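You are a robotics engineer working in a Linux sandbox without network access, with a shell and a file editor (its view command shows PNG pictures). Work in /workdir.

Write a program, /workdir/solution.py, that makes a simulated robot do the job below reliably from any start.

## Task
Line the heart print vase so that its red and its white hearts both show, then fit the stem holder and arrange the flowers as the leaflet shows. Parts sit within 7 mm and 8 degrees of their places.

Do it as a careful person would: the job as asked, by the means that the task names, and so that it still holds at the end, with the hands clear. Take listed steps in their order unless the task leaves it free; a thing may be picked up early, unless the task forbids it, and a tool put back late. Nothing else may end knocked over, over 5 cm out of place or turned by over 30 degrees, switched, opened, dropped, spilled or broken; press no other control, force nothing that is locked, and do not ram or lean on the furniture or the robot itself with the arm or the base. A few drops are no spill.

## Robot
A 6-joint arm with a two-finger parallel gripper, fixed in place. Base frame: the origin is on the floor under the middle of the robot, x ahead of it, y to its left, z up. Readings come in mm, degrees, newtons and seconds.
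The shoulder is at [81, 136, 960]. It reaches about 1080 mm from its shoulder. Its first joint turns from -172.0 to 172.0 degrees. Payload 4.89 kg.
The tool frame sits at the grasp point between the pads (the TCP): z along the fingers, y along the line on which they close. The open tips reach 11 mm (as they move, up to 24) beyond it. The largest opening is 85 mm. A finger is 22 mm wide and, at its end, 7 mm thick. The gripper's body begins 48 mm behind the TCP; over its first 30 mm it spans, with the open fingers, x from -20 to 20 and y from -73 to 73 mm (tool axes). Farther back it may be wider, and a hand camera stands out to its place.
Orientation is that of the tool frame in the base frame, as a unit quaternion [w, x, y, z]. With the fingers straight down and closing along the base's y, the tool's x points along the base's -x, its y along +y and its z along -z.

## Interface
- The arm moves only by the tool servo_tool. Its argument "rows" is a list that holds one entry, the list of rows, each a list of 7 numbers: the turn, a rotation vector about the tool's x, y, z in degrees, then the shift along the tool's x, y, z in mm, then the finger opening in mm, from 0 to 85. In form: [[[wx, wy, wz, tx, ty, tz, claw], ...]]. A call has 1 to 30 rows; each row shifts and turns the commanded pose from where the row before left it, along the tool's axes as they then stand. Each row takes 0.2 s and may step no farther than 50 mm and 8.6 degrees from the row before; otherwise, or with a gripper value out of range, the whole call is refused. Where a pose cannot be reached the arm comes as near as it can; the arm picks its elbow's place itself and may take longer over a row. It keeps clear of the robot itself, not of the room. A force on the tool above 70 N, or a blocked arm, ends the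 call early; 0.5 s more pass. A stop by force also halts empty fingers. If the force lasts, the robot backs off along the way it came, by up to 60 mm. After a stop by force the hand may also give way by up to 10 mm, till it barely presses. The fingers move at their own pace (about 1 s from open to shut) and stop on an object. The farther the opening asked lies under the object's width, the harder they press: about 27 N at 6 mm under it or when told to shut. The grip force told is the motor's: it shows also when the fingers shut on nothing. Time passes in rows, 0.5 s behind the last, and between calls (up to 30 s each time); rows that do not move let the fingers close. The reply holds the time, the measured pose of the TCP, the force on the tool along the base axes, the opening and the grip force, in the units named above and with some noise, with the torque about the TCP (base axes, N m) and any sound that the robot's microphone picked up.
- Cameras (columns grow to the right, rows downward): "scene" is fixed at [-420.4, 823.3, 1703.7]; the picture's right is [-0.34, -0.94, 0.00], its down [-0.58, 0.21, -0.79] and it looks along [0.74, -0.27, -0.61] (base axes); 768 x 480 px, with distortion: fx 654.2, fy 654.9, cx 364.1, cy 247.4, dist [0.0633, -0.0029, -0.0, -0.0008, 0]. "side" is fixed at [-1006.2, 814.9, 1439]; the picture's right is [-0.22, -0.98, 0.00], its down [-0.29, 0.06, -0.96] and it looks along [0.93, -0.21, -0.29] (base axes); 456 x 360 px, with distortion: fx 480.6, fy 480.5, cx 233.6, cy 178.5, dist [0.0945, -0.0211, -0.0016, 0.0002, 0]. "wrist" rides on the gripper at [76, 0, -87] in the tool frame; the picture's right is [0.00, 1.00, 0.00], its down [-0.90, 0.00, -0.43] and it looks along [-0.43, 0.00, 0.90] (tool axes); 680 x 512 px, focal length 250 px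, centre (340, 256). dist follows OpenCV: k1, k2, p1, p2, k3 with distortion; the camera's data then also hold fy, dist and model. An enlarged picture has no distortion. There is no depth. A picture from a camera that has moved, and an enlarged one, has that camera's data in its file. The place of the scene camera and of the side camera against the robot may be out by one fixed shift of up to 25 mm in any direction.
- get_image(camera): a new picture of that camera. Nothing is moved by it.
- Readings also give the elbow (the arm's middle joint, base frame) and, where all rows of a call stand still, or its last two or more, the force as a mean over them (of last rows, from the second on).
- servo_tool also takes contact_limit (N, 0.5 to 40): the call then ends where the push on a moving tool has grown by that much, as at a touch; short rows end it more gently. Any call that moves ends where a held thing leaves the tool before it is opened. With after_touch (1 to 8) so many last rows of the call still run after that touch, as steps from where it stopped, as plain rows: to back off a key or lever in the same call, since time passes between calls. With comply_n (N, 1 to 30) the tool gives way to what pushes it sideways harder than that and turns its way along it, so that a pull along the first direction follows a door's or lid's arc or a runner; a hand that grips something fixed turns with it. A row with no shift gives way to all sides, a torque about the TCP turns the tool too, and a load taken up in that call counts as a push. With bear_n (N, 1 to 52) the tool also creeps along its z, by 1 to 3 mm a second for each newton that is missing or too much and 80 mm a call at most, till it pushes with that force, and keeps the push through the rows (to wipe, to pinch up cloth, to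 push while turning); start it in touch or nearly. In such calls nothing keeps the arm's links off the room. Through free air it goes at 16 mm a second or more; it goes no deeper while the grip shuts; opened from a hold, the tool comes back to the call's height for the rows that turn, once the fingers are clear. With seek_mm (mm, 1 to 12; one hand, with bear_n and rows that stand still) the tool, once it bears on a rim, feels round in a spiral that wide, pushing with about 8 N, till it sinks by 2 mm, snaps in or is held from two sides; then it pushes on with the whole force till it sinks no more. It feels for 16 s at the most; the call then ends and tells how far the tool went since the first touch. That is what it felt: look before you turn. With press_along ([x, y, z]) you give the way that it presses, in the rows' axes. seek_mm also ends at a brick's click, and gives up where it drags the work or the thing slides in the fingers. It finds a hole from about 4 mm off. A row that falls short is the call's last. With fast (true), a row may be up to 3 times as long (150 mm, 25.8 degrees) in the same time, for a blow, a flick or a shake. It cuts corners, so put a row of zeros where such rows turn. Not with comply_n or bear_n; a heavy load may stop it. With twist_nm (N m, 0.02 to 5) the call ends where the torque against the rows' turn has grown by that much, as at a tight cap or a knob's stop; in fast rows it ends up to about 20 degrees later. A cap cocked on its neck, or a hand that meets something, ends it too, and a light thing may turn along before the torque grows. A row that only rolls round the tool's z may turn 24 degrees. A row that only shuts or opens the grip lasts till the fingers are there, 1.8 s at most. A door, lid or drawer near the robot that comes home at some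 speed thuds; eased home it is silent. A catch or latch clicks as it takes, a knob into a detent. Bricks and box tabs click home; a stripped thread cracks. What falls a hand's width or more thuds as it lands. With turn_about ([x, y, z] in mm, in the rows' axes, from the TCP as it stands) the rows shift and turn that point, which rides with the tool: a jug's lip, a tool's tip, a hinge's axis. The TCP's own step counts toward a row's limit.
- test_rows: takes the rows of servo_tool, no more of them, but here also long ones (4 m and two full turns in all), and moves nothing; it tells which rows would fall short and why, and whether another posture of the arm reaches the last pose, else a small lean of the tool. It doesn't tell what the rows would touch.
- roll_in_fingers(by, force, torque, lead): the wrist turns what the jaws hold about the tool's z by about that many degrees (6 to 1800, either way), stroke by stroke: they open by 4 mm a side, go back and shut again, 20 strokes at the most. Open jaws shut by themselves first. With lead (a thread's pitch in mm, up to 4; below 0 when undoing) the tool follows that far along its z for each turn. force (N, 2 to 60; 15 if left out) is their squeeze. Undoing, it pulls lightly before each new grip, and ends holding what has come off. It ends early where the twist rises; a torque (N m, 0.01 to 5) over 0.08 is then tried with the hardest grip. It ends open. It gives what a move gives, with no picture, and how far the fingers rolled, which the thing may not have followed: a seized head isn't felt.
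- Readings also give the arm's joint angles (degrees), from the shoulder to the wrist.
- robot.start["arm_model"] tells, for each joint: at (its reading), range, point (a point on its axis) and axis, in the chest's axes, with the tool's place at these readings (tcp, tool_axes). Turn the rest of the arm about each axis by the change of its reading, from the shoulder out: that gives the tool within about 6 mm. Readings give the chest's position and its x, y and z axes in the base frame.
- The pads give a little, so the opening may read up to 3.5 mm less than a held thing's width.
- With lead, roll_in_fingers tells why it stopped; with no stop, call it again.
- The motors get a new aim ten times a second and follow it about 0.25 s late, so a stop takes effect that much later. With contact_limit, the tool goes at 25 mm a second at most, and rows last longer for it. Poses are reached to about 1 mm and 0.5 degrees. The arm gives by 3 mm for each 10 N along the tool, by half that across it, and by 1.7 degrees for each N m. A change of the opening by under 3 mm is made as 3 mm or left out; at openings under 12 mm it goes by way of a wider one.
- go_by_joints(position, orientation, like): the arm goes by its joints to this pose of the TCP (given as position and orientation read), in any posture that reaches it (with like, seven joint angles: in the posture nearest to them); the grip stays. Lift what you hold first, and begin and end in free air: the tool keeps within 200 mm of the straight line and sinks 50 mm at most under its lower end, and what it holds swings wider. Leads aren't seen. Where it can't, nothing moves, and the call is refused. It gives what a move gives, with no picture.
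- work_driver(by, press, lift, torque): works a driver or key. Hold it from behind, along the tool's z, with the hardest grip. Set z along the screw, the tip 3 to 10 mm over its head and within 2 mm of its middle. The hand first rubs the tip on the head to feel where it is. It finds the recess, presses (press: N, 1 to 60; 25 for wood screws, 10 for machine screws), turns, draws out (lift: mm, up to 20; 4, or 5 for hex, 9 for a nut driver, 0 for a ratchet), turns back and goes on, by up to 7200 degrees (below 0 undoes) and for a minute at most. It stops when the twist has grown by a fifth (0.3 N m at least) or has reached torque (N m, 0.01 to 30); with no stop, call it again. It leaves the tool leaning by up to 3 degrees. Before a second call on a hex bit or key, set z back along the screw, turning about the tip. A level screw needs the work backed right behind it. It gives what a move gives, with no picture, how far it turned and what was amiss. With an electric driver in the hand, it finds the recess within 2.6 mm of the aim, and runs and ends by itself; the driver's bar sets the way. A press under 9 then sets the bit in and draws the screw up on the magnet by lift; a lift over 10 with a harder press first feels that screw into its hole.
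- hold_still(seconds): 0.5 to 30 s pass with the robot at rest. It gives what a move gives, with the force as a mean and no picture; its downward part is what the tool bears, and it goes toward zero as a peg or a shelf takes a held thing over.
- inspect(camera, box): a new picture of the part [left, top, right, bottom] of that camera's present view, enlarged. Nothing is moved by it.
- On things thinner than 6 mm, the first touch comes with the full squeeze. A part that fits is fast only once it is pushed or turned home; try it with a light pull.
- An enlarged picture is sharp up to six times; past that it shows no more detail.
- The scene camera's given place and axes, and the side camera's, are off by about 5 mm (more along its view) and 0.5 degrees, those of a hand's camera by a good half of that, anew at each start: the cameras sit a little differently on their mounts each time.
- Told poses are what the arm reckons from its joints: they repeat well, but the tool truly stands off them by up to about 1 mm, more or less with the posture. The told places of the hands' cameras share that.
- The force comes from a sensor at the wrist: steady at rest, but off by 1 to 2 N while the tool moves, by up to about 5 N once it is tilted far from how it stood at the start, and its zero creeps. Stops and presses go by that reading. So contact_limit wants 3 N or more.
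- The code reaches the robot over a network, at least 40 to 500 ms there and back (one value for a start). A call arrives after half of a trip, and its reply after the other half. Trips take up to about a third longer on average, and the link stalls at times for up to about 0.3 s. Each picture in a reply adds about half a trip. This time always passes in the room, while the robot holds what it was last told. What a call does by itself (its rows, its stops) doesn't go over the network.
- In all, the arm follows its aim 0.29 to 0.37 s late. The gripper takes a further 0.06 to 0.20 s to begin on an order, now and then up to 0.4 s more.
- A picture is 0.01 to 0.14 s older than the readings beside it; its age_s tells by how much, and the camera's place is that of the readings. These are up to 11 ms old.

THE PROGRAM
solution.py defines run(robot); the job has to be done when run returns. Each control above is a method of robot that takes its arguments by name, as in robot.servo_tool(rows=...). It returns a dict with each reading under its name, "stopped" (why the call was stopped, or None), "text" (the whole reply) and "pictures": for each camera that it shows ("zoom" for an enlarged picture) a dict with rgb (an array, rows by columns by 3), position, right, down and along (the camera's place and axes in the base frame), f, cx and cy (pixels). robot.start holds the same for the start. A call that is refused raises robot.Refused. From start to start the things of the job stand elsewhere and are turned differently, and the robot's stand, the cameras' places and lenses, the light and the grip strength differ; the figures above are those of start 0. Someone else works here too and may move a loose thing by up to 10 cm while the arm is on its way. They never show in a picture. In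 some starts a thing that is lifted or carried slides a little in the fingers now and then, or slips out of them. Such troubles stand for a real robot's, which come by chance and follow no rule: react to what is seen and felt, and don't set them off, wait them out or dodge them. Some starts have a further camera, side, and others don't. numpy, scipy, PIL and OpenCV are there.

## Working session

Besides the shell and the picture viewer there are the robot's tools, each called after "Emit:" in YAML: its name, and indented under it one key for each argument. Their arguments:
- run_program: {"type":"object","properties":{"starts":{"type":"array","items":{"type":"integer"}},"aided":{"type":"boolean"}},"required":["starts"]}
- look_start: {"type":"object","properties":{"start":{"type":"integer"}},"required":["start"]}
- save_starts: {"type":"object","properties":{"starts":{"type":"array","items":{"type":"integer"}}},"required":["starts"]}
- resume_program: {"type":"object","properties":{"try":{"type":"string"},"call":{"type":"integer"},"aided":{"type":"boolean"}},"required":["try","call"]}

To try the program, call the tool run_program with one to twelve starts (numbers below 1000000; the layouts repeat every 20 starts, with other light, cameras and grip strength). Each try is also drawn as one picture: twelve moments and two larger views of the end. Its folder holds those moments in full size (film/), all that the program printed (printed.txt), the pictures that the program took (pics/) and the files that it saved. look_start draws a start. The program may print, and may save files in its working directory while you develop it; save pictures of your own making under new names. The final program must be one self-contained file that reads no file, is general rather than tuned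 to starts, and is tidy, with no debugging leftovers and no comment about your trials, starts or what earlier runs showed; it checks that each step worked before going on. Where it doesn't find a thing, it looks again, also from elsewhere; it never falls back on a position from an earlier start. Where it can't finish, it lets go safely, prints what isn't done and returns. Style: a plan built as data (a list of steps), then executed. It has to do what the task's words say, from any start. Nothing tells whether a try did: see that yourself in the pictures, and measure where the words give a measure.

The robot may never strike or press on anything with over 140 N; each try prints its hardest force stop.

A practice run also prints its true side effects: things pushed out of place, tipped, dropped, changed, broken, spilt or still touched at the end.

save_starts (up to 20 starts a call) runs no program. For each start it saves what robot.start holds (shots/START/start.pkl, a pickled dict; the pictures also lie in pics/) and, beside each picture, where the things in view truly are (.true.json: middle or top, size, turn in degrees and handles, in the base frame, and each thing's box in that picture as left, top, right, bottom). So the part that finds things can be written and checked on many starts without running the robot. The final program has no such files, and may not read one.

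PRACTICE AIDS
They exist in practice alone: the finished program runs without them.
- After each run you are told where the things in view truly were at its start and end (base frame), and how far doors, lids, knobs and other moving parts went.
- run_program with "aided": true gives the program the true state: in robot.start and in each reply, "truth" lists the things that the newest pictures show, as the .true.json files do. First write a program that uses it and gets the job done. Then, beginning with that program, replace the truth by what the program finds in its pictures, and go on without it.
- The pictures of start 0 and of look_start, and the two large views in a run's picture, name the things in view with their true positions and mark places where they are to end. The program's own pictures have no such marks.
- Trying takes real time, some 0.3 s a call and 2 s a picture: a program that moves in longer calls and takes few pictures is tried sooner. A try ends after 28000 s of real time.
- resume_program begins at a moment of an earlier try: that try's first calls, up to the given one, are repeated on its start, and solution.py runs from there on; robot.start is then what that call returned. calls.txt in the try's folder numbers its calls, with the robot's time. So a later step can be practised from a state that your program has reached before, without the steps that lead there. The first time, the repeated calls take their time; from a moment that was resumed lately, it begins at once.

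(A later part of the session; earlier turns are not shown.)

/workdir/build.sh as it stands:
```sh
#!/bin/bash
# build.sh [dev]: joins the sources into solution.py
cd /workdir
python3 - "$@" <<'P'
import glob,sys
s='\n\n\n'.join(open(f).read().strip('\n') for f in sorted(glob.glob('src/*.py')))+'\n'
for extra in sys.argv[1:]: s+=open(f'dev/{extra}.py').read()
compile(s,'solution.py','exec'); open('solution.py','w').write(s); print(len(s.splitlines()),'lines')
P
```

```bash
cd /workdir && cat src/f_job.py | sed -n 520,917p
```

```text
            self.draw_out(mouth)
            raise Trouble("the holder does not go home")
        height = self.push(8, 14)[0][2]
        self.let_go(45, 45 * UP)
        self.holder.heights.sort(key=lambda z: abs(z - SEAT))
        if height > SEAT + 1.7:
            self.holder.heights.insert(0, height)
        if not self.is_seated():
            raise Trouble("the holder is not flush with the vase")

    def draw_out(self, mouth):
        """Lifts the holder out of the vase, and rocks it so that a clinging liner stays behind."""
        self.jams += 1
        ahead = np.cross(self.arm.pose[1][:, 1], UP)
        pivot = placed(mouth, -20 * UP) + 9 * UP
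        tilts = [turn(angle * ahead) @ mouth[1] for angle in (0, 5, 5, -5, -5, 0)]
        self.arm.move(*(self.tool_for((pivot + 20 * axes[:, 2], axes)) for axes in tilts))
        self.arm.shift(30 * UP, step=10)

    def best_turn(self):
        """The holder's axes on the vase: as square to the robot as leaves room for the hand."""
        position = self.vase.pose[0] + FLANGE_THICK * UP
        best, most = None, -np.inf
        for yaw in bearing(position) - 90 + np.array([0, 10, 20, -10, 30]):
            holder = position, turn(yaw * UP)
            obstacles, least = balls_at(holder, self.holder.shape), 9.0
            for kind, angle in ARRANGEMENT:
                hole = Hole.of(holder, angle)
                least = min(least, self.ways_in(kind, hole, holder, obstacles)[0][0])
                planted = balls_at(hole.stem_pose(holder[1][:, 0]), stem_balls(kind))
                obstacles = np.vstack([obstacles, planted])
            if least > most + 1:
                best, most = holder[1], least
        return best

    # ---- stems

    def rank_grasps(self, kind, stem, azimuths, leans, lift, obstacles, sight):
        """Ways to hold a stem and move it by `lift`, as (leeway, azimuth, lean), best first.

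        With `sight`, the camera has to see the stem's tip once it has risen by so much.
        """
        choices = list(itertools.product(azimuths, leans))
        poses = [grasp_pose(stem, kind, azimuth, lean) for azimuth, lean in choices]
        way, opening = sweep(poses, lift), 2 * kind.head + 10
        leeway = np.min([room(*way, opening, obstacles), 2 * self.arm.spare_reach(*way),
                         lowest(*way, opening) - stem[0][2] + 14], 0)
        leeway = leeway.reshape(len(choices), -1).min(1)
        if sight:
            tip = placed(stem, sight * UP)
            eyes = np.array([self.arm.eye_pose(shifted(pose, tip - stem[0]))[0] for pose in poses])
            rays, others = unit(eyes - tip), obstacles[obstacles[:, 2] > tip[2] + 8]
            off = np.linalg.norm(np.cross(others[:, None, :3] - tip, rays), axis=-1) - others[:, 3:]
            leeway = np.minimum(leeway, off.min(0, initial=100) + 10)
        out = bearing(stem[0])
        return sorted(((gap, *choice) for gap, choice in zip(leeway, choices)), reverse=True,
                      key=lambda c: min(c[0], 20) - 0.1 * abs(c[2] - 33) - 0.02 * abs(c[1] - out))

    def ways_in(self, kind, hole, holder, obstacles, leans=range(25, 56, 6)):
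        across = holder[1][:, 0]
        azimuths = ([bearing(across) + 90] if kind is HEART
                    else bearing(hole.mouth) + np.arange(-100, 101, 10))
        lift, sight = (hole.depth + 18) * hole.axis, 0 if kind is HEART else hole.depth + 8
        return self.rank_grasps(kind, hole.stem_pose(across), azimuths, leans, lift,
                                obstacles, sight)

    def ways_out(self, stem, lean):
        out, obstacles, sight = bearing(stem.pose[0]), self.obstacles(without=stem), 45
        if stem.state == "lying":
            along = bearing(stem.pose[1][:, 2])
            azimuths = [along] if stem.kind is HEART else [along, along - 20, along + 20]
            obstacles, sight = np.vstack([obstacles, balls_at(self.block, block_balls())]), 0
        elif stem.kind is HEART:
            azimuths = [out + wrap(bearing(stem.pose[1][:, 1]) - out, 180)]
        else:
            azimuths = out + np.arange(-60, 61, 10)
        return self.rank_grasps(stem.kind, stem.pose, azimuths, [lean], 50 * UP, obstacles, sight)

    def best_grasp(self, stem, hole):
        """The way to hold a stem that leaves most room, both where it is and at its hole."""
        pairs = {}
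        for way in self.ways_in(stem.kind, hole, self.holder.pose, self.obstacles()):
            if way[2] not in pairs:
                pairs[way[2]] = way, self.ways_out(stem, way[2])[0]
        return max(pairs.values(), key=lambda pair: min(pair[0][0], pair[1][0], 14))[1]

    def see_standing(self, stem):
        """Measures a stem that stands upright in its hole, and tells whether it is there."""
        kind, sunk = stem.kind, BLOCK_HEIGHT - BLOCK_FLOOR
        top = placed(stem.pose, kind.length * UP)
        if kind is HEART:
            view = self.arm.look(around(top - 20 * UP, 45))
            rises = (0,) if stem.state == "waiting" else (0, -4, 4)
            pose, quality = fit_heart(view, stem.pose, rises)
            if quality > 0.7:
                stem.pose = pose
            return quality > 0.7
        foot = placed(stem.pose, sunk * UP)
        view = self.arm.look(np.vstack([around(foot, 25), around(top - 20 * UP, 20)]))
        end, head, seen = trace(view, stem.pose, kind, sunk, 7)
        found = ray_to_plane(view, end, foot, UP)
        ahead = unit((found - view.eye) * [1, 1, 0])
        found += 2.3 * ahead
        if (seen < 0.7 or np.linalg.norm(found - foot) > 8
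                or head_colour(view, stem.pose, kind) != kind.colour):
            return False
        axes = frame(head + ahead * ((found - foot) @ ahead) - found, stem.pose[1][:, 0])
        stem.pose = found - sunk * axes[:, 2], axes
        return True

    def see_neck(self, pose, kind):
        view = self.arm.look(around(placed(pose, kind.neck * UP), 28))
        return neck_shift(view, pose[0], pose[1][:, 2], kind)

    def grip_stem(self, stem, azimuth, lean):
        """Shuts the fingers on the head that is between them, and tells whether they hold it."""
        self.arm.settle(grasp_pose(stem.pose, stem.kind, azimuth, lean))
        self.arm.grip(stem.kind.squeeze)
        if self.arm.gap > stem.kind.squeeze + 2:
            self.hold(stem, stem.pose)
            stem.neck = self.see_neck(stem.pose, stem.kind)
        return self.held is stem

    def take_lying(self, stem, hole):
        """Takes a fallen stem by its head, if the hand has room there."""
        kind = stem.kind
        leeway, azimuth, lean = self.best_grasp(stem, hole)
        if leeway < 0:
            return
        above = shifted(grasp_pose(stem.pose, kind, azimuth, lean), 70 * UP)
        self.travel(above, 2 * kind.head + 10)
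        self.arm.settle(above)
        stem.state = "lost"
        if self.arm.feel(-70 * UP, 3, 3):
            self.arm.shift(2.5 * UP)
        self.arm.grip(kind.squeeze)
        if not self.arm.squeezing:
            raise Trouble(f"the fallen {kind.name} is not between the fingers")
        stem.state, self.sure = "taken", False
        self.hold(stem, stem.pose)
        self.arm.shift(70 * UP, step=8)

    def take_stem(self, kind, hole):
        """Takes a fallen stem, or else the nearest in the block, with a grasp to suit its hole."""
        for stem in self.those("lying"):
            self.take_lying(stem, hole)
        if self.held:
            return
        if not any(stem.kind is kind for stem in self.those("waiting")):
            raise Trouble(f"the fallen {kind.name} lies where the hand has no room")
        opening = 2 * kind.head + 14
        for attempt in range(4):
            if attempt or kind is HEART:
                self.find_stems()
            stem = min((s for s in self.those("waiting") if s.kind is kind),
                       key=lambda s: np.linalg.norm(s.pose[0]))
            _, azimuth, lean = self.best_grasp(stem, hole)
            self.travel(shifted(grasp_pose(stem.pose, kind, azimuth, lean), 45 * UP), opening)
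            if not self.see_standing(stem):
                continue
            if kind is HEART:
                _, azimuth, lean = self.ways_out(stem, lean)[0]
            self.arm.settle(shifted(grasp_pose(stem.pose, kind, azimuth, lean), 45 * UP))
            if self.arm.feel(-45 * UP, 4, 5) or not (kind is HEART or self.see_standing(stem)):
                self.arm.shift(45 * UP)
                continue
            if self.grip_stem(stem, azimuth, lean):
                stem.state = "taken"
                self.arm.shift(52 * stem.pose[1][:, 2], step=8)
                self.sure = kind is not HEART and self.see_tip(7, 4)
                return
            self.arm.grip(opening)
            self.arm.shift(45 * UP)
        raise Trouble(f"no {kind.name} could be taken")

    def tip_seen(self, view, swing):
        """The held stem's pose as a picture shows it, and the share of it that is seen."""
        kind, pose = self.held.kind, self.held_pose()
        end, head, seen = trace(view, pose, kind, 0, swing)
        end += 1.3 * frame(end - view.eye, pose[1][:, 2])[:, 0]
        tip = ray_to_sphere(view, end, head, kind.length - kind.hold)
        for _ in range(2):
            axis = unit(head - tip)
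            head = head + axis * (neck_shift(view, tip, axis, kind) - self.held.neck)
            tip = ray_to_sphere(view, end, head, kind.length - kind.hold)
        in_fingers = np.linalg.norm(head - self.grip_point()) < 20
        return (tip, frame(head - tip, pose[1][:, 0])), seen * in_fingers

    def see_tip(self, swing, allowed):
        """Measures the held stem, and tells whether it was about where it was thought to be."""
        pose = self.held_pose()
        view = self.arm.look(np.vstack([around(pose[0], 1.7 * swing), self.grip_point()]))
        found, seen = self.tip_seen(view, swing)
        if seen > 0.8:
            self.hold(self.held, found)
        return seen > 0.8 and np.linalg.norm(found[0] - pose[0]) < allowed

    def see_held_stem(self, axes):
        """Measures the held stem beside the vase, where nothing hides it, till two looks agree."""
        out = heading(bearing(self.holder.pose[0]))
        for ahead, side, swing in ((115, 60, 12), (115, 60, 35), (130, 35, 12), (115, 80, 12),
                                   (150, 60, 35), (150, 35, 12), (150, 10, 35), (150, 60, 12)):
            tip = self.holder.pose[0] - ahead * out + side * np.cross(UP, out) + 25 * UP
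            pose = tip - axes @ self.in_hand[0], axes
            if room(*sweep([pose], 0, 1), self.arm.gap, self.obstacles(), self.load())[0] > 10:
                self.travel(pose)
                if self.see_tip(swing, 3):
                    return
        raise Trouble(f"the {self.held.kind.name} is not seen in the fingers")

    def over_hole(self, angle, azimuth, lean, height):
        """The tool's pose that has the held stem in line with its hole."""
        hole = Hole.of(self.holder.pose, angle)
        across = self.holder.pose[1][:, 0]
        if self.held.kind is HEART:
            held = leaning(azimuth, lean) @ self.in_hand[1][:, 0]
            across = across * np.sign(across @ held)
        else:
            across = leaning(azimuth, lean, hole.axis) @ self.in_hand[1][:, 0]
        search = 2.2 * heading(137.0 * self.held.misses) * (self.held.misses > 2)
        return self.tool_for(shifted(hole.stem_pose(across, height), search))

    def aim(self, angle, azimuth, lean):
        """Brings the held stem's tip just over its hole."""
        kind, doubted = self.held.kind, None
        for _ in range(5):
            if not self.sure:
                self.see_held_stem(leaning(azimuth, lean))
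            self.sure = False
            self.travel(self.over_hole(angle, azimuth, lean, 14))
            pose = self.held_pose()
            flange = placed(self.holder.pose, circle(FLANGE_RADIUS + 4, 0, 8))
            view = self.arm.look(np.vstack([flange, self.grip_point()]))
            if not self.refit(self.holder, view):
                self.arm.shift(40 * pose[1][:, 2])
                self.find(self.holder)
                continue
            found, seen = self.tip_seen(view, 8) if kind is not HEART else (pose, 0)
            confirmed = doubted is not None and np.linalg.norm(doubted - self.in_hand[0]) < 2
            if seen > 0.8 and 2.5 < np.linalg.norm(found[0] - pose[0]) < 16 and not confirmed:
                doubted = self.in_hand[0]
                continue
            self.arm.settle(self.over_hole(angle, azimuth, lean, 5), self.in_hand[0])
            return
        raise Trouble(f"the {kind.name} could not be brought over its hole")

    def push_in(self, hole):
        """Lowers the held stem till it meets something, and gives its tip's depth in the hole."""
        def depth():
            return (hole.mouth - self.held_pose()[0]) @ hole.axis

        stem = self.held
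        if self.arm.feel((depth() - ENGAGED) * hole.axis, 3, 2):
            return depth()
        for force in (3, 6, 9):
            self.arm.feel((depth() - hole.depth - 10) * hole.axis, force, 3)
            if force > 3 or abs(depth() - hole.depth) > 3:
                slide = self.see_neck(self.held_pose(), stem.kind) - stem.neck
                self.hold(stem, shifted(self.held_pose(), slide * hole.axis))
            if not ENGAGED < depth() < hole.depth - 3:
                break
        return depth()

    def insert(self, angle):
        """Brings the held stem home in its hole and lets go of it."""
        stem, kind = self.held, self.held.kind
        for _ in range(6):
            hole = Hole.of(self.holder.pose, angle)
            _, azimuth, lean = self.ways_in(kind, hole, self.holder.pose, self.obstacles(),
                                            [angle_between(-self.in_hand[1][:, 2], UP)])[0]
            self.aim(angle, azimuth, lean)
            hole = Hole.of(self.holder.pose, angle)
            depth = self.push_in(hole)
            if ENGAGED + 1 < depth < hole.depth + 7:
                stem.state = "lost"     # till it has been seen in its hole
                self.let_go(2 * kind.head + 10, 45 * hole.axis)
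                stem.pose = hole.rest_pose(self.holder.pose[1][:, 0])
                return
            stem.misses += 1
            if stem.misses > 1 and abs(depth) < 8:      # the touch shows where the tip is
                stem.neck -= depth
            self.arm.shift((depth + 14) * hole.axis, step=10)
        raise Trouble(f"the {kind.name} does not go into its hole")

    def plant(self, kind, angle):
        hole = Hole.of(self.holder.pose, angle)
        for stem in self.those("lost"):
            self.find_lost(stem, hole)
            if stem.state == "planted":
                return
        if not self.held:
            self.take_stem(kind, hole)
        stem = self.held
        self.insert(angle)
        if not self.is_planted(stem):
            raise Trouble(f"the {kind.name} is not seen in its hole")
        stem.state = "planted"

    def is_planted(self, stem):
        """Looks whether a stem stands in its hole; a red head is proof enough by itself."""
        kind = stem.kind
        if kind is HEART:
            return self.see_standing(stem)
        view = self.arm.look(np.vstack([around(placed(stem.pose, (kind.length - 20) * UP), 30),
                                        around(placed(stem.pose, HOLE_DEPTH * UP), 20)]))
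        return (head_colour(view, stem.pose, kind) == kind.colour
                and (kind.colour == "red" or trace(view, stem.pose, kind, HOLE_DEPTH, 4)[2] > 0.7))

    def square_heart(self):
        """Turns the heart in its hole till it lies along the line of two opposite holes."""
        heart = next(stem for stem in self.stems if stem.kind is HEART)
        wanted, lean, opening = bearing(self.holder.pose[1][:, 0]), 31, 2 * HEART.head + 10
        for _ in range(4):
            heart.state = "planted"
            azimuth = wanted + 90 + wrap(bearing(heart.pose[1][:, 0]) - wanted, 180)
            self.travel(shifted(grasp_pose(heart.pose, HEART, azimuth, lean), 45 * UP), opening)
            if not self.see_standing(heart):
                raise Trouble("the heart is not seen in the holder")
            error = wrap(bearing(heart.pose[1][:, 0]) - wanted, 180)
            if abs(error) < 3:
                return
            azimuth = wanted + 90 + error
            self.arm.settle(shifted(grasp_pose(heart.pose, HEART, azimuth, lean), 45 * UP))
            self.arm.feel(-45 * UP, 4, 5)
            if not self.grip_stem(heart, azimuth, lean):
                raise Trouble("the heart could not be taken")
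            self.arm.move(self.tool_for((heart.pose[0], heart.pose[1] @ turn(-error * UP))))
            self.let_go(opening, 45 * UP)
        raise Trouble("the heart stays askew")

    def stand_clear(self):
        self.view(self.holder.pose[0] + 80 * UP, 140, 0, 35, 380)

    # ---- when something goes wrong

    def recover(self):
        """Finds out whether the fingers still hold their load, and backs off."""
        self.arm.grip(self.arm.opening)
        if self.held and not self.arm.squeezing:
            if isinstance(self.held, Stem):
                self.held.state, self.held.pose = "lost", self.held_pose()
            self.held = None
        if not self.held:
            self.arm.grip(self.arm.opening + 20)
        self.arm.feel(40 * UP, 6, 5)

    def put_back(self):
        """Sets a held thing down where it was taken from; a stem feels for its hole."""
        if not self.held:
            return
        home = self.held.pose
        for aside in (0 * UP, *circle(2.5, 0, 6), *circle(5, 0, 10)):
            self.travel(self.tool_for(shifted(home, aside + 50 * UP)))
            self.arm.feel(-56 * UP)
            if self.held_pose()[0][2] < home[0][2] + 15:
                break
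            self.arm.shift(15 * UP)
        self.let_go(self.arm.gap + 14, 60 * UP)


# ---------------------------------------------------------------- the plan

# The leaflet's view from above: angles run anticlockwise from the heart's long axis.
ARRANGEMENT = [(HEART, None), (WHITE_BUD, 45), (WHITE_BUD, 225), (PINK_BUD, 135), (PINK_BUD, 315),
               (ROSE, 90), (ROSE, 0), (ROSE, 180), (ROSE, 270)]

PLAN = [("find the kit", Job.survey, ()),
        ("line the vase with the pink liner", Job.line_vase, ()),
        ("fit the stem holder", Job.fit_holder, ()),
        ("put the heart pick in the middle hole", Job.plant, ARRANGEMENT[0]),
        ("square the heart with the holes", Job.square_heart, ()),
        *((f"put a {kind.name} in the hole at {angle} degrees", Job.plant, (kind, angle))
          for kind, angle in ARRANGEMENT[1:]),
        ("take the hand clear", Job.stand_clear, ())]


def carry_out(job, name, action, arguments):
    """Tries one step up to six times, and tells whether it worked."""
    for _ in range(6):
        try:
            action(job, *arguments)
            return True
        except job.faults as trouble:
            print(f"Trying to {name}: {trouble}.")
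        with contextlib.suppress(*job.faults):
            job.recover()
    return False


def run(robot):
    job = Job(robot)
    for number, step in enumerate(PLAN):
        if not carry_out(job, *step):
            with contextlib.suppress(*job.faults):
                job.put_back()
            print("Not done:", "; ".join(name for name, _, _ in PLAN[number:]))
            return
    print("All done.")
```

```bash
cd /workdir && ls runs | tail -15; cat runs/078_start171/printed.txt; cat dev/dbg.py | head -120; cat dev/x_three.py; cat /tmp/nl3.py
```

```text
077_start164
077_start165
077_start166
078_start167
078_start168
078_start169
078_start170
078_start171
078_start172
078_start173
078_start174
078_start175
078_start176
078_start177
078_start178
Trying to fit the stem holder: the holder does not go home.
Trying to fit the stem holder: the holder does not go home.
Trying to fit the stem holder: the stem holder does not go in.
Trying to fit the stem holder: the stem holder does not go in.
Trying to fit the stem holder: the stem holder does not go in.
Trying to fit the stem holder: the stem holder does not go in.
Not done: fit the stem holder; put the heart pick in the middle hole; square the heart with the holes; put a white rosebud in the hole at 45 degrees; put a white rosebud in the hole at 225 degrees; put a pink rosebud in the hole at 135 degrees; put a pink rosebud in the hole at 315 degrees; put a red rose in the hole at 90 degrees; put a red rose in the hole at 0 degrees; put a red rose in the hole at 180 degrees; put a red rose in the hole at 270 degrees; take the hand clear


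# ================= development wrapper (not part of the final program)
import pickle as _pk, sys as _sys, time as _time, traceback as _tb
np.set_printoptions(precision=1, suppress=True, linewidth=200)
_LOG=open('log.txt','w'); _N=[0]; _TRUTH=[None]; _ALL=[]
def _log(*a): print(*a,file=_LOG,flush=True)
def _caller():
    f=_sys._getframe(2); out=[]
    while f:
        n=f.f_code.co_name
        if not n.startswith('_') and n not in('run','<module>','send','move','shift','<listcomp>','w') and 'self' in f.f_locals: out.append(n)
        f=f.f_back
    return '<'.join(out[:3])
class _Robot:
    def __init__(s,r): s.r=r; s.start=r.start; s.Refused=r.Refused
    def __getattr__(s,n):
        def w(**k):
            _N[0]+=1; l=getattr(s.r,n)(**k)
            if 'truth' in l and l['truth']:
                _TRUTH[0]=l['truth']; _ALL.append((_N[0],l['truth'])); _pk.dump(_ALL,open('truths.pkl','wb'))
            if 'position' in l:
                _log(f"{_N[0]:3d} {l['clock']:6.1f} {_caller():34s}",len(k['rows'][0]) if 'rows' in k else n,np.array(l['position']),'F',np.array(l['force']),'g',l['finger_gap'],l['finger_force'],(l['stopped'] or '')[:70],l.get('sound','') or '',*[x for x in l if x.startswith('out of')])
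            else: _log(f"{_N[0]:3d}        {_caller():34s}",n,k.get('box',''))
            return l
        return w
def _true(name,near=None):
    ts=[t for t in (_TRUTH[0] or []) if name in t['name'] and 'centre' in t]
    if near is not None: ts=sorted(ts,key=lambda t:np.linalg.norm(np.array(t['centre'])-near))[:1]
    return [(t['centre'],t['yaw'],t['tilt'],t['foot_top_z']) for t in ts]
def _wrap(owner,name,show):
    old=owner[name] if isinstance(owner,dict) else getattr(owner,name)
    def w(*a,**k):
        t=_time.process_time(); r=old(*a,**k); t=_time.process_time()-t
        _log('       >',name,show(r,*a),f'({t:.1f}s)' if t>.5 else ''); return r
    if isinstance(owner,dict): owner[name]=w
    else: setattr(owner,name,w)
_G=globals()
_wrap(_G,'fit',lambda r,v,m,p,*a:f'{getattr(m,"func",m).__name__} {r[0][0]} d{r[0][0]-p[0]} turn{turn_of(r[0][1]@p[1].T)} q={r[1]:.2f}')
_wrap(_G,'trace',lambda r,v,s,k,e,sw:f'{k.name} end{s[1].T@(r[0]-s[0])} head{s[1].T@(r[1]-s[0])} seen={r[2]:.2f}')
_wrap(_G,'calibrate',lambda r,*a:f'mount {r[0][0]} {turn_of(r[0][1])} holder {r[1][0]} err {r[2]:.2f}')
_wrap(_G,'find_block',lambda r,*a:f"{r[0][0]} yaw {bearing(r[0][1][:,0]):.0f} {' '.join(f'{k.name[0]}{r[2][h]:.2f}' for h,k in r[1].items())}")
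_wrap(Arm,'route',lambda r,*a:' '.join(str(p[0].round()) for p in r))
_wrap(Job,'best_turn',lambda r,*a:f'yaw {bearing(r[:,0]):.0f}')
def _held(r,j,*a):
    p=compose(j.arm.pose,j.in_hand); k=getattr(j.held,'kind',None)
    mid=placed(p,k.length/2*UP) if k else p[0]
    return f'in hand {j.in_hand[0]} axis {j.in_hand[1][:,2]*57.3} | at {p[0]} mid {mid} true {_true(k.name if k else j.held.name.split()[-1],mid)}'
_wrap(_G,'neck_shift',lambda r,*a:f'{r:.1f}'); _wrap(Job,'tip_seen',lambda r,j,*a:f'{r[0][0]-placed(j.arm.pose,j.in_hand[0])}'); _wrap(_G,'heart_print',lambda r,*a:f'{r.max():.2f}'); _wrap(Job,'see_held_stem',_held); _wrap(Job,'see_held_part',_held)
_wrap(_G,'lip_centre',lambda r,v,p:f'{r[0]} d{r[0]-p} {r[1]:.2f}'); _wrap(Job,'push_in',lambda r,*a:f'depth {r:.1f}')
_wrap(Job,'nest',lambda r,j,p,*a:f'in at {placed(j.arm.pose,j.in_hand[0])-p[0]}')
_wrap(Job,'take_stem',lambda r,j,k,a:f'{k.name} lean {angle_between(-j.in_hand[1][:,2],UP):.0f}'); _wrap(_G,'presence',lambda r,v,p,*a:f'{r:.2f} {p[0]} {p[1][:,2]}'); _wrap(Job,'best_grasp',lambda r,*a:f'{np.array(r)}'); _wrap(Job,'is_planted',lambda r,*a:f'{r}'); _wrap(Job,'is_lined',lambda r,*a:f'{r}'); _wrap(Job,'is_seated',lambda r,j:f'{r} {j.holder.pose[0]-j.vase.pose[0]}')
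_T0=_time.time()
def _state(j):
    d={k:v for k,v in j.__dict__.items() if k not in('robot','arm','faults')}
    def enc(v):
        if isinstance(v,Part): return ('part',v.name,{k:x for k,x in v.__dict__.items() if k not in('edges','guesses')})
        if isinstance(v,Stem): return ('stem',v.kind.name,{k:x for k,x in v.__dict__.items() if k!='kind'})
        if isinstance(v,list): return ('list',[enc(x) for x in v])
        return ('raw',v)
    return {k:enc(v) for k,v in d.items()},j.arm.mount,j.arm.opening
def _restore(j,st):
    def dec(e,old=None):
        if e[0]=='part': old.__dict__.update(e[2]); return old
        if e[0]=='stem': x=Stem({k.name:k for k in BUNCH}[e[1]],None,0); x.__dict__.update(e[2]); return x
        if e[0]=='list': return [dec(x) for x in e[1]]
        return e[1]
    for k,e in st[0].items(): setattr(j,k,dec(e,getattr(j,k,None)))
    j.arm.mount,j.arm.opening=st[1:]
_RESUME=[None]
def _step(i,f):
    def w(j,*a):
        if _RESUME[0] is not None: _restore(j,_pk.loads(_RESUME[0])); _RESUME[0]=None
        if j.held is None: _pk.dump(_state(j),open(f'state{i}.pkl','wb'))
        _log(f'=== step {i} {f.__name__} {[getattr(x,"name",x) for x in a]} after call {_N[0]} wall {_time.time()-_T0:.0f}s cpu {_time.process_time():.0f}s')
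        try: return f(j,*a)
        except Exception as e: _log('!!!',repr(e)); raise
    return w
PLAN=[(n,_step(i,f),a) for i,(n,f,a) in enumerate(PLAN)]
_run=run
def run(robot):
    try: _run(_Robot(robot))
    except Exception: print(_tb.format_exc()[-1500:])
_wrap(Job,'push',lambda r,j,*a:f"{j.held.name[-6:]} {a} z{r[0][2]-SEAT:.1f} xy{(r[0]-j.vase.pose[0])[:2]} lean{r[1][:2,2]*57.3} al{j.allowance:.1f} T "+' '.join(f"{np.array(t[0][0]).astype(int)}y{t[0][1]:.0f}t{t[0][2]}" for t in map(_true,('vase','pink card','holder')) if t))

PLAN=PLAN[:3]
import re,sys,glob
for f in sorted(glob.glob(f'runs/{sys.argv[1]}*/log.txt')):
    L=[re.sub(' +',' ',l.strip()) for l in open(f) if '> push ' in l or '!!!' in l or '> is_seated' in l]
    print(f[5:-8],'liner',sum(' liner (' in l for l in L),'plug',sum('holder (18' in l for l in L),'shoulder',sum('holder (13' in l for l in L),[l for l in L if 'is_seated' in l][-1:], [l[4:60] for l in L if '!!!' in l])
    if len(sys.argv)>2:
        for l in L:
            if 'holder (13' in l or 'holder (8' in l or '!!!' in l: print('   ',re.sub(r'\(13, [\d.]+\)','',l[13:]))
```

```bash
cd /workdir && ./build.sh dbg x_three
```

```text
1949 lines
```

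Emit:
run_program:
  starts: [171]
  aided: true

```text
start 171: the program ran to its end; ended at 687 s after 503 calls; force stops 0; side effects: stem holder is still touched; picture: runs/079_start171/film.png
truly, at the start (base frame, mm): heart print vase middle [517.0, 645.0, 833.0], turned 43.0 degrees; pink card liner middle [401.0, 827.0, 831.0], turned -37.0 degrees; stem holder middle [337.0, 742.0, 796.0], turned -37.0 degrees; heart pick middle [675.0, 549.0, 864.0], turned -30.0 degrees; red rose middle [608.0, 587.0, 847.0], turned -30.0 degrees; white rosebud middle [548.0, 478.0, 831.0], turned -30.0 degrees; red rose middle [739.0, 513.0, 847.0], turned -30.0 degrees; pink rosebud middle [611.0, 442.0, 831.0], turned -30.0 degrees; red rose middle [577.0, 533.0, 848.0], turned -30.0 degrees; white rosebud middle [677.0, 405.0, 831.0], turned -30.0 degrees; red rose middle [707.0, 457.0, 848.0], turned -30.0 degrees; pink rosebud middle [642.0, 495.0, 831.0], turned -30.0 degrees
truly, at the end (base frame, mm): heart print vase middle [517.0, 644.0, 833.0], turned 40.0 degrees; pink card liner middle [518.0, 643.0, 835.0], turned -43.0 degrees; stem holder middle [614.0, 487.0, 1056.0], turned -118.0 degrees; heart pick middle [675.0, 549.0, 864.0], turned -30.0 degrees; red rose middle [608.0, 587.0, 847.0], turned -30.0 degrees; white rosebud middle [548.0, 478.0, 831.0], turned -30.0 degrees; red rose middle [739.0, 513.0, 847.0], turned -30.0 degrees; pink rosebud middle [611.0, 442.0, 831.0], turned -30.0 degrees; red rose middle [577.0, 533.0, 848.0], turned -30.0 degrees; white rosebud middle [677.0, 405.0, 831.0], turned -30.0 degrees; red rose middle [707.0, 457.0, 848.0], turned -30.0 degrees; pink rosebud middle [642.0, 495.0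, 831.0], turned -30.0 degrees; stem block middle [642.0, 495.0, 780.0], turned -30.0 degrees; leaflet middle [771.0, 700.0, 893.0], turned -45.0 degrees
Trying to fit the stem holder: the stem holder is not where it was.
Trying to fit the stem holder: the holder does not go home.
Trying to fit the stem holder: the holder does not go home.
Trying to fit the stem holder: the holder does not go home.
Trying to fit the stem holder: the stem holder does not go in.
Trying to fit the stem holder: the vase is not seen under the hand.
Not done: fit the stem holder
```

```bash
cd /workdir && python3 - <<'P'
import re
L=[re.sub(' +',' ',l.strip()) for l in open('runs/079_start171/log.txt') if '> push ' in l or '!!!' in l or '> is_seated' in l or 'best_turn' in l or 'lip_centre' in l]
for l in L: print(l[2:].replace('push ','')[:170])
P
```

```text
best_turn yaw -39 (2.5s)
lip_centre [516.2 645.7 905. ] d[0.2 0. 0.5] 0.28
liner (21, 3.0) z104.0 xy[1.3 0.4] lean[0.5 0.2] al2.2 T [517 645 833]y43t0 [517 645 954]y-38t0 [337 742 796]y-37t0
is_seated False [-178. 97.8 -103.4] (1.1s)
! Trouble('the stem holder is not where it was')
is_seated False [-173.3 173.9 -103.5] (4.1s)
best_turn yaw -39 (2.7s)
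lip_centre [515.8 645.3 905. ] d[ 1.2 0.6 -1.8] 0.39
holder (18, 4.0) z10.8 xy[-0.2 0.7] lean[-0.3 0. ] al2.2 T [517 645 833]y43t0 [517 645 836]y-38t0 [516 646 915]y-39t1
holder (13.0, 13.0) z8.3 xy[ 0.3 -0. ] lean[-0.4 -0. ] al2.2 T [517 645 833]y43t0 [517 645 836]y-39t0 [517 645 913]y-39t1
holder (13.0, 13.65) z9.7 xy[ 0.4 -1.1] lean[-0.3 0.9] al2.5 T [517 645 833]y43t0 [518 644 836]y-39t0 [517 644 914]y-39t2
holder (13.0, 14.3) z9.8 xy[-0.3 0.3] lean[-0.7 -0.1] al2.8 T [517 645 833]y43t0 [516 644 836]y-39t0 [516 645 914]y-39t2
holder (13.0, 14.95) z9.4 xy[ 1.1 -0.7] lean[-0.9 0.1] al3.1 T [517 645 833]y43t0 [517 644 836]y-39t1 [518 644 914]y-39t2
holder (13.0, 15.6) z8.9 xy[ 0.1 -1.3] lean[-0.5 0.4] al3.3 T [517 645 833]y43t0 [517 644 836]y-39t0 [517 644 913]y-39t2
holder (13.0, 16.25) z9.8 xy[2. 0.6] lean[0.1 0.5] al3.6 T [517 645 833]y43t0 [519 645 836]y-39t0 [519 645 914]y-39t1
holder (13.0, 16.900000000000002) z8.4 xy[-0.1 -1.2] lean[-0.4 0.4] al3.8 T [517 645 833]y43t0 [517 644 836]y-39t0 [517 644 913]y-39t1
holder (13.0, 17.55) z9.8 xy[1.1 0.5] lean[-0.1 0.3] al4.0 T [517 645 833]y43t0 [518 646 836]y-39t0 [518 646 914]y-39t1
! Trouble('the holder does not go home')
best_turn yaw -39 (2.4s)
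lip_centre [516. 644.9 905. ] d[ 0.2 -0.4 0. ] 0.26
holder (18, 4.0) z19.3 xy[-0.6 0.7] lean[ 1. -1.] al4.1 T [517 645 833]y43t0 [516 644 836]y-40t1 [516 645 924]y-35t1
holder (18, 4.2) z18.5 xy[ 0. -0.6] lean[ 1.4 -1.9] al4.1 T [517 645 833]y43t0 [517 644 836]y-40t0 [517 644 923]y-35t2
holder (18, 4.4) z13.2 xy[ 0.9 -2.1] lean[ 0.9 -1.7] al4.1 T [517 645 833]y43t0 [517 643 836]y-40t0 [517 643 918]y-35t2
holder (13.0, 13.0) z13.0 xy[-0.4 0.8] lean[ 0.5 -1.1] al4.1 T [517 645 833]y43t0 [517 645 836]y-40t1 [516 645 917]y-35t1
holder (13.0, 13.65) z12.3 xy[ 0.2 -0.3] lean[ 0.9 -1.4] al4.3 T [517 645 833]y43t0 [517 645 836]y-39t0 [517 644 917]y-35t1
holder (13.0, 14.3) z12.4 xy[ 0.3 -1.4] lean[ 0.7 -1. ] al4.5 T [517 645 833]y43t0 [517 643 836]y-39t0 [517 643 917]y-35t1
holder (13.0, 14.95) z10.6 xy[ 1.6 -1.3] lean[ 0.6 -0.7] al4.6 T [517 645 833]y43t0 [518 644 836]y-37t0 [518 644 915]y-35t1
holder (13.0, 15.6) z11.0 xy[ 1.4 -2.3] lean[ 0.7 -0.7] al4.7 T [517 645 833]y43t0 [518 643 836]y-38t0 [518 642 915]y-36t1
holder (13.0, 16.25) z10.3 xy[ 0.5 -2.2] lean[ 0.7 -0.8] al4.8 T [517 645 833]y43t0 [517 643 836]y-37t0 [517 643 914]y-36t1
holder (13.0, 16.900000000000002) z10.5 xy[ 3.6 -0.3] lean[-0.1 -1.3] al5.0 T [517 645 833]y43t0 [519 644 836]y-35t1 [520 645 915]y-36t1
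holder (13.0, 17.55) z10.5 xy[ 0.2 -2.7] lean[ 0.3 -0.8] al5.1 T [517 645 833]y43t0 [517 643 836]y-36t0 [517 642 915]y-36t1
holder (13.0, 18.2) z10.2 xy[ 3. -0.8] lean[ 0.1 -0.8] al5.1 T [517 645 833]y42t0 [519 643 836]y-36t0 [520 644 915]y-36t1
holder (13.0, 18.849999999999998) z10.2 xy[-0.2 -3.2] lean[ 0.4 -1.2] al5.2 T [517 644 833]y41t0 [517 643 835]y-36t0 [517 642 915]y-36t1
holder (13.0, 19.5) z8.9 xy[ 2.1 -3.2] lean[ 0.3 -1.4] al5.3 T [517 644 833]y40t0 [519 642 836]y-36t0 [519 642 913]y-36t1
! Trouble('the holder does not go home')
best_turn yaw -39 (2.1s)
lip_centre [516.6 643.5 905. ] d[ 0.6 -1.4 0. ] 0.22
holder (18, 4.0) z20.1 xy[-1.2 0.2] lean[-0. -0.1] al5.4 T [517 644 833]y40t0 [517 642 836]y-37t1 [516 643 924]y-43t1
holder (18, 4.2) z22.3 xy[-1.1 1.3] lean[ 0.3 -0.7] al5.4 T [517 644 833]y40t0 [518 642 836]y-37t0 [516 645 927]y-43t1
holder (18, 4.4) z19.2 xy[0.7 1.3] lean[ 0.4 -0.9] al5.4 T [517 644 833]y40t0 [518 642 836]y-37t1 [518 645 924]y-43t1
holder (18, 4.6) z19.2 xy[-0.6 -0.6] lean[ 0.7 -1.2] al5.4 T [517 644 833]y40t0 [517 642 836]y-37t1 [516 643 924]y-43t1
holder (18, 4.8) z17.8 xy[ 0.9 -1.8] lean[ 0.9 -1.4] al5.4 T [517 644 833]y40t0 [518 642 836]y-37t0 [518 642 922]y-43t1
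holder (18, 5.0) z20.0 xy[ 0.6 -3.8] lean[ 0.3 -0.6] al5.4 T [517 644 833]y40t0 [518 641 836]y-37t0 [518 639 924]y-43t0
holder (18, 5.2) z19.3 xy[ 2.9 -2.2] lean[ 0. -0.3] al5.4 T [517 644 833]y40t0 [519 642 836]y-38t1 [520 641 924]y-43t1
holder (18, 5.4) z19.8 xy[-0.8 -3.5] lean[ 0.2 -0.3] al5.4 T [517 644 833]y40t0 [518 642 836]y-38t0 [516 640 924]y-43t0
holder (18, 5.6) z22.6 xy[-2.6 1.8] lean[ 0.6 -0.5] al5.4 T [517 644 833]y40t0 [519 642 835]y-38t0 [515 645 927]y-43t0
holder (18, 5.8) z19.7 xy[ 1.4 -2.7] lean[ 0.5 -0.4] al5.4 T [517 644 833]y40t0 [519 642 836]y-38t0 [519 640 924]y-43t0
holder (18, 6.0) z19.3 xy[ 4.3 -0.6] lean[ 0.1 -0.4] al5.4 T [517 644 833]y40t0 [520 642 836]y-38t1 [522 643 924]y-43t1
holder (18, 6.2) z18.0 xy[ 1.4 -0.3] lean[-0. -0.4] al5.4 T [517 644 833]y40t0 [519 642 836]y-38t0 [519 643 922]y-43t1
holder (18, 6.4) z22.8 xy[-1.7 2.3] lean[ 0.9 -1. ] al5.4 T [517 644 833]y40t0 [518 642 835]y-39t0 [515 646 927]y-43t1
holder (18, 6.6) z21.4 xy[-1.6 -0.4] lean[ 1.8 -2.3] al5.4 T [517 644 833]y40t0 [518 642 836]y-39t0 [515 643 926]y-43t3
holder (18, 6.8) z21.7 xy[ 3. -3.8] lean[-0.5 1.1] al5.4 T [518 644 833]y40t0 [518 642 836]y-39t0 [520 639 926]y-43t2
holder (18, 7.0) z19.7 xy[-2.1 -1.9] lean[0. 0.3] al5.4 T [517 644 833]y40t0 [518 642 835]y-39t1 [515 641 924]y-43t1
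holder (18, 7.2) z22.0 xy[-0.9 -4.4] lean[-0.5 1. ] al5.4 T [518 644 833]y40t0 [518 642 836]y-39t0 [516 639 926]y-43t2
holder (18, 7.4) z12.7 xy[0.8 0.2] lean[-0.6 0.9] al5.4 T [518 644 833]y40t0 [518 642 836]y-39t0 [518 644 917]y-43t1
holder (13.0, 13.0) z12.6 xy[-0.4 -0.6] lean[-1. 0.7] al5.4 T [517 644 833]y40t0 [518 642 836]y-40t0 [517 643 917]y-43t2
holder (13.0, 13.65) z12.5 xy[-0.2 0.7] lean[-0.8 0.4] al5.4 T [517 644 833]y40t0 [517 643 836]y-40t0 [517 644 917]y-43t1
holder (13.0, 14.3) z11.7 xy[-0.5 -0.7] lean[-0.7 0.3] al5.5 T [517 644 833]y40t0 [517 642 836]y-40t0 [517 643 916]y-43t1
holder (13.0, 14.95) z11.2 xy[-0.9 1.1] lean[-0.4 0.7] al5.6 T [517 644 833]y40t0 [517 643 836]y-41t1 [517 644 916]y-43t2
holder (13.0, 15.6) z9.6 xy[0.5 0.8] lean[-0.5 0.7] al5.6 T [517 644 833]y40t0 [517 643 836]y-42t0 [518 644 914]y-43t2
holder (13.0, 16.25) z9.7 xy[-0.6 -0.6] lean[-0.5 0.7] al5.7 T [517 644 833]y40t0 [518 643 836]y-43t0 [517 643 914]y-43t2
holder (13.0, 16.900000000000002) z8.8 xy[-1.3 -0.4] lean[-0.4 0.3] al5.7 T [517 644 833]y40t0 [516 643 835]y-43t0 [516 643 913]y-43t1
holder (13.0, 17.55) z9.7 xy[2. 1.7] lean[-0.7 -0. ] al5.7 T [517 644 833]y40t0 [519 644 836]y-43t1 [519 645 914]y-43t1
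holder (13.0, 18.2) z9.5 xy[0.2 1.3] lean[-1. -0.2] al5.8 T [517 644 833]y40t0 [517 644 836]y-44t0 [518 645 914]y-43t2
holder (13.0, 18.849999999999998) z9.8 xy[-0.9 -1.1] lean[-0.3 0.2] al5.8 T [517 644 833]y40t0 [517 642 836]y-43t0 [516 642 914]y-43t1
holder (13.0, 19.5) z9.7 xy[-0.8 0.3] lean[-0.3 0. ] al5.8 T [517 644 833]y40t0 [517 643 836]y-44t1 [515 642 914]y-43t1
holder (13.0, 20.150000000000002) z8.5 xy[-0.1 0.2] lean[-0.8 0.1] al5.9 T [517 644 833]y40t0 [517 643 836]y-43t0 [517 643 913]y-43t1
holder (13.0, 20.8) z8.3 xy[-0.5 -0.3] lean[-0.4 -0.3] al5.9 T [517 644 833]y40t0 [517 643 836]y-43t0 [516 643 913]y-43t1
holder (13.0, 21.45) z9.9 xy[ 2. -0.6] lean[-0.7 -0.2] al5.9 T [517 644 833]y40t0 [518 642 836]y-43t1 [519 642 914]y-43t1
! Trouble('the holder does not go home')
best_turn yaw -39 (2.2s)
lip_centre [516.8 643.9 905. ] d[0.2 0.4 0. ] 0.43
holder (18, 4.0) z19.7 xy[-1.7 0.9] lean[ 0.3 -0. ] al5.9 T [517 644 833]y40t0 [518 644 836]y-43t1 [516 644 924]y-30t1
holder (18, 4.2) z19.4 xy[-0.9 2. ] lean[ 0.9 -0.6] al5.9 T [517 644 833]y40t0 [518 645 836]y-43t1 [517 646 924]y-30t1
holder (18, 4.4) z18.4 xy[0.4 1.5] lean[ 2.6 -2.4] al5.9 T [517 644 833]y40t0 [518 645 836]y-43t1 [518 646 923]y-30t3
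holder (18, 4.6) z19.5 xy[-0.6 1.1] lean[ 1.3 -1.2] al5.9 T [517 644 833]y40t0 [518 644 836]y-43t1 [516 645 924]y-29t1
holder (18, 4.8) z18.3 xy[ 0. -0.2] lean[ 2.4 -2.5] al5.9 T [517 644 833]y40t0 [518 644 836]y-43t1 [517 644 923]y-30t3
holder (18, 5.0) z18.4 xy[1. 0.1] lean[-0.3 -0. ] al5.9 T [517 644 833]y40t0 [518 644 836]y-43t0 [518 644 923]y-30t1
holder (18, 5.2) z19.6 xy[-1. -1.] lean[ 0.8 -0.8] al5.9 T [517 644 833]y40t0 [518 644 836]y-43t0 [516 643 924]y-30t1
holder (18, 5.4) z16.9 xy[1.5 1.1] lean[ 3.7 -3.9] al5.9 T [517 644 833]y40t0 [517 645 836]y-44t1 [518 646 921]y-30t5
holder (18, 5.6) z19.1 xy[2. 1.7] lean[ 0.9 -1.1] al5.9 T [517 644 833]y40t0 [518 644 836]y-44t0 [519 646 924]y-29t1
holder (18, 5.8) z19.3 xy[ 0.1 -1.4] lean[ 1.5 -0.7] al5.9 T [517 644 833]y40t0 [518 644 836]y-44t0 [517 643 923]y-29t1
holder (18, 6.0) z18.1 xy[ 2.1 -0.2] lean[ 1.6 -0.8] al5.9 T [517 644 833]y40t0 [518 644 836]y-44t0 [519 644 922]y-29t1
holder (18, 6.2) z17.0 xy[ 3.5 -2. ] lean[-2.7 3.2] al5.9 T [518 643 833]y40t1 [520 642 837]y-44t2 [521 641 921]y-29t4
holder (18, 6.4) z18.6 xy[ 2.8 -2. ] lean[-2.3 2.1] al5.9 T [518 644 833]y40t0 [519 642 836]y-43t1 [520 642 923]y-30t4
holder (18, 6.6) z18.0 xy[ 2.7 -0.9] lean[-2.3 0.9] al5.9 T [518 644 833]y40t0 [519 642 836]y-42t1 [520 643 922]y-30t3
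holder (18, 6.8) z19.1 xy[ 2.2 -2.7] lean[-0.4 0.3] al5.9 T [517 644 833]y40t0 [520 642 836]y-42t0 [520 641 923]y-29t1
holder (18, 7.0) z19.4 xy[3.4 0.2] lean[-0.4 0.2] al5.9 T [517 644 833]y40t0 [519 643 836]y-42t0 [521 644 923]y-29t1
holder (18, 7.2) z19.3 xy[ 1.3 -3.1] lean[-0.3 0.1] al5.9 T [517 644 833]y40t0 [519 642 836]y-42t0 [519 641 923]y-29t1
holder (18, 7.4) z19.7 xy[3.8 1.5] lean[-0.3 0.2] al5.9 T [518 644 833]y40t0 [520 643 836]y-42t1 [521 645 924]y-29t1
holder (18, 7.6) z19.4 xy[ 0.9 -3.3] lean[-0.3 0.1] al5.9 T [518 644 833]y40t0 [519 642 836]y-42t0 [518 641 924]y-29t1
holder (18, 7.8) z18.3 xy[ 2.2 -1.3] lean[-0.4 0.1] al5.9 T [518 644 833]y40t0 [520 642 836]y-42t0 [520 643 923]y-29t1
holder (18, 8.0) z19.3 xy[ 1. -3.6] lean[0. 0.1] al5.9 T [518 644 833]y40t0 [519 642 836]y-42t0 [518 640 924]y-29t1
holder (18, 8.2) z19.5 xy[3.9 0.6] lean[-0.1 -0.1] al5.9 T [518 644 833]y40t0 [520 643 836]y-43t0 [521 644 924]y-29t1
holder (18, 8.4) z16.9 xy[1.2 0.2] lean[ 3.7 -3.5] al5.9 T [518 644 833]y40t0 [518 644 836]y-43t2 [518 644 921]y-30t5
holder (18, 8.6) z17.1 xy[0.3 1. ] lean[ 3.6 -3.3] al5.9 T [518 644 833]y40t0 [518 644 837]y-43t2 [517 645 921]y-30t4
holder (18, 8.8) z16.9 xy[0.8 0.6] lean[ 4.3 -3.1] al5.9 T [518 644 833]y40t0 [517 644 837]y-43t2 [517 645 921]y-29t5
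holder (18, 9.0) z17.0 xy[1.7 0.4] lean[ 3.8 -3.5] al5.9 T [517 644 833]y40t0 [518 644 836]y-43t2 [518 645 921]y-30t5
holder (18, 9.2) z16.8 xy[ 1.2 -0.7] lean[ 4.1 -3.3] al5.9 T [517 644 833]y40t0 [518 644 836]y-43t2 [517 644 921]y-30t5
holder (18, 9.4) z17.1 xy[ 1.1 -0.9] lean[ 3.9 -3.4] al5.9 T [517 644 833]y40t0 [517 644 836]y-43t2 [517 644 921]y-29t5
holder (18, 9.6) z17.4 xy[0.6 0.4] lean[ 4. -3.2] al5.9 T [517 644 833]y40t0 [517 645 837]y-43t2 [517 645 921]y-30t5
holder (18, 9.8) z17.7 xy[1.3 0.2] lean[ 2.8 -2.3] al5.9 T [517 644 833]y40t0 [517 644 836]y-43t1 [517 645 921]y-29t3
! Trouble('the stem holder does not go in')
best_turn yaw -39 (2.1s)
lip_centre [522.8 637.9 905. ] d[ 6. -6. 0.] 0.02
lip_centre [523.6 638.9 905. ] d[ 6. -6. 0.6] 0.01
lip_centre [523.7 639. 905. ] d[ 6. -6. 0.8] 0.03
! Trouble('the vase is not seen under the hand')
```

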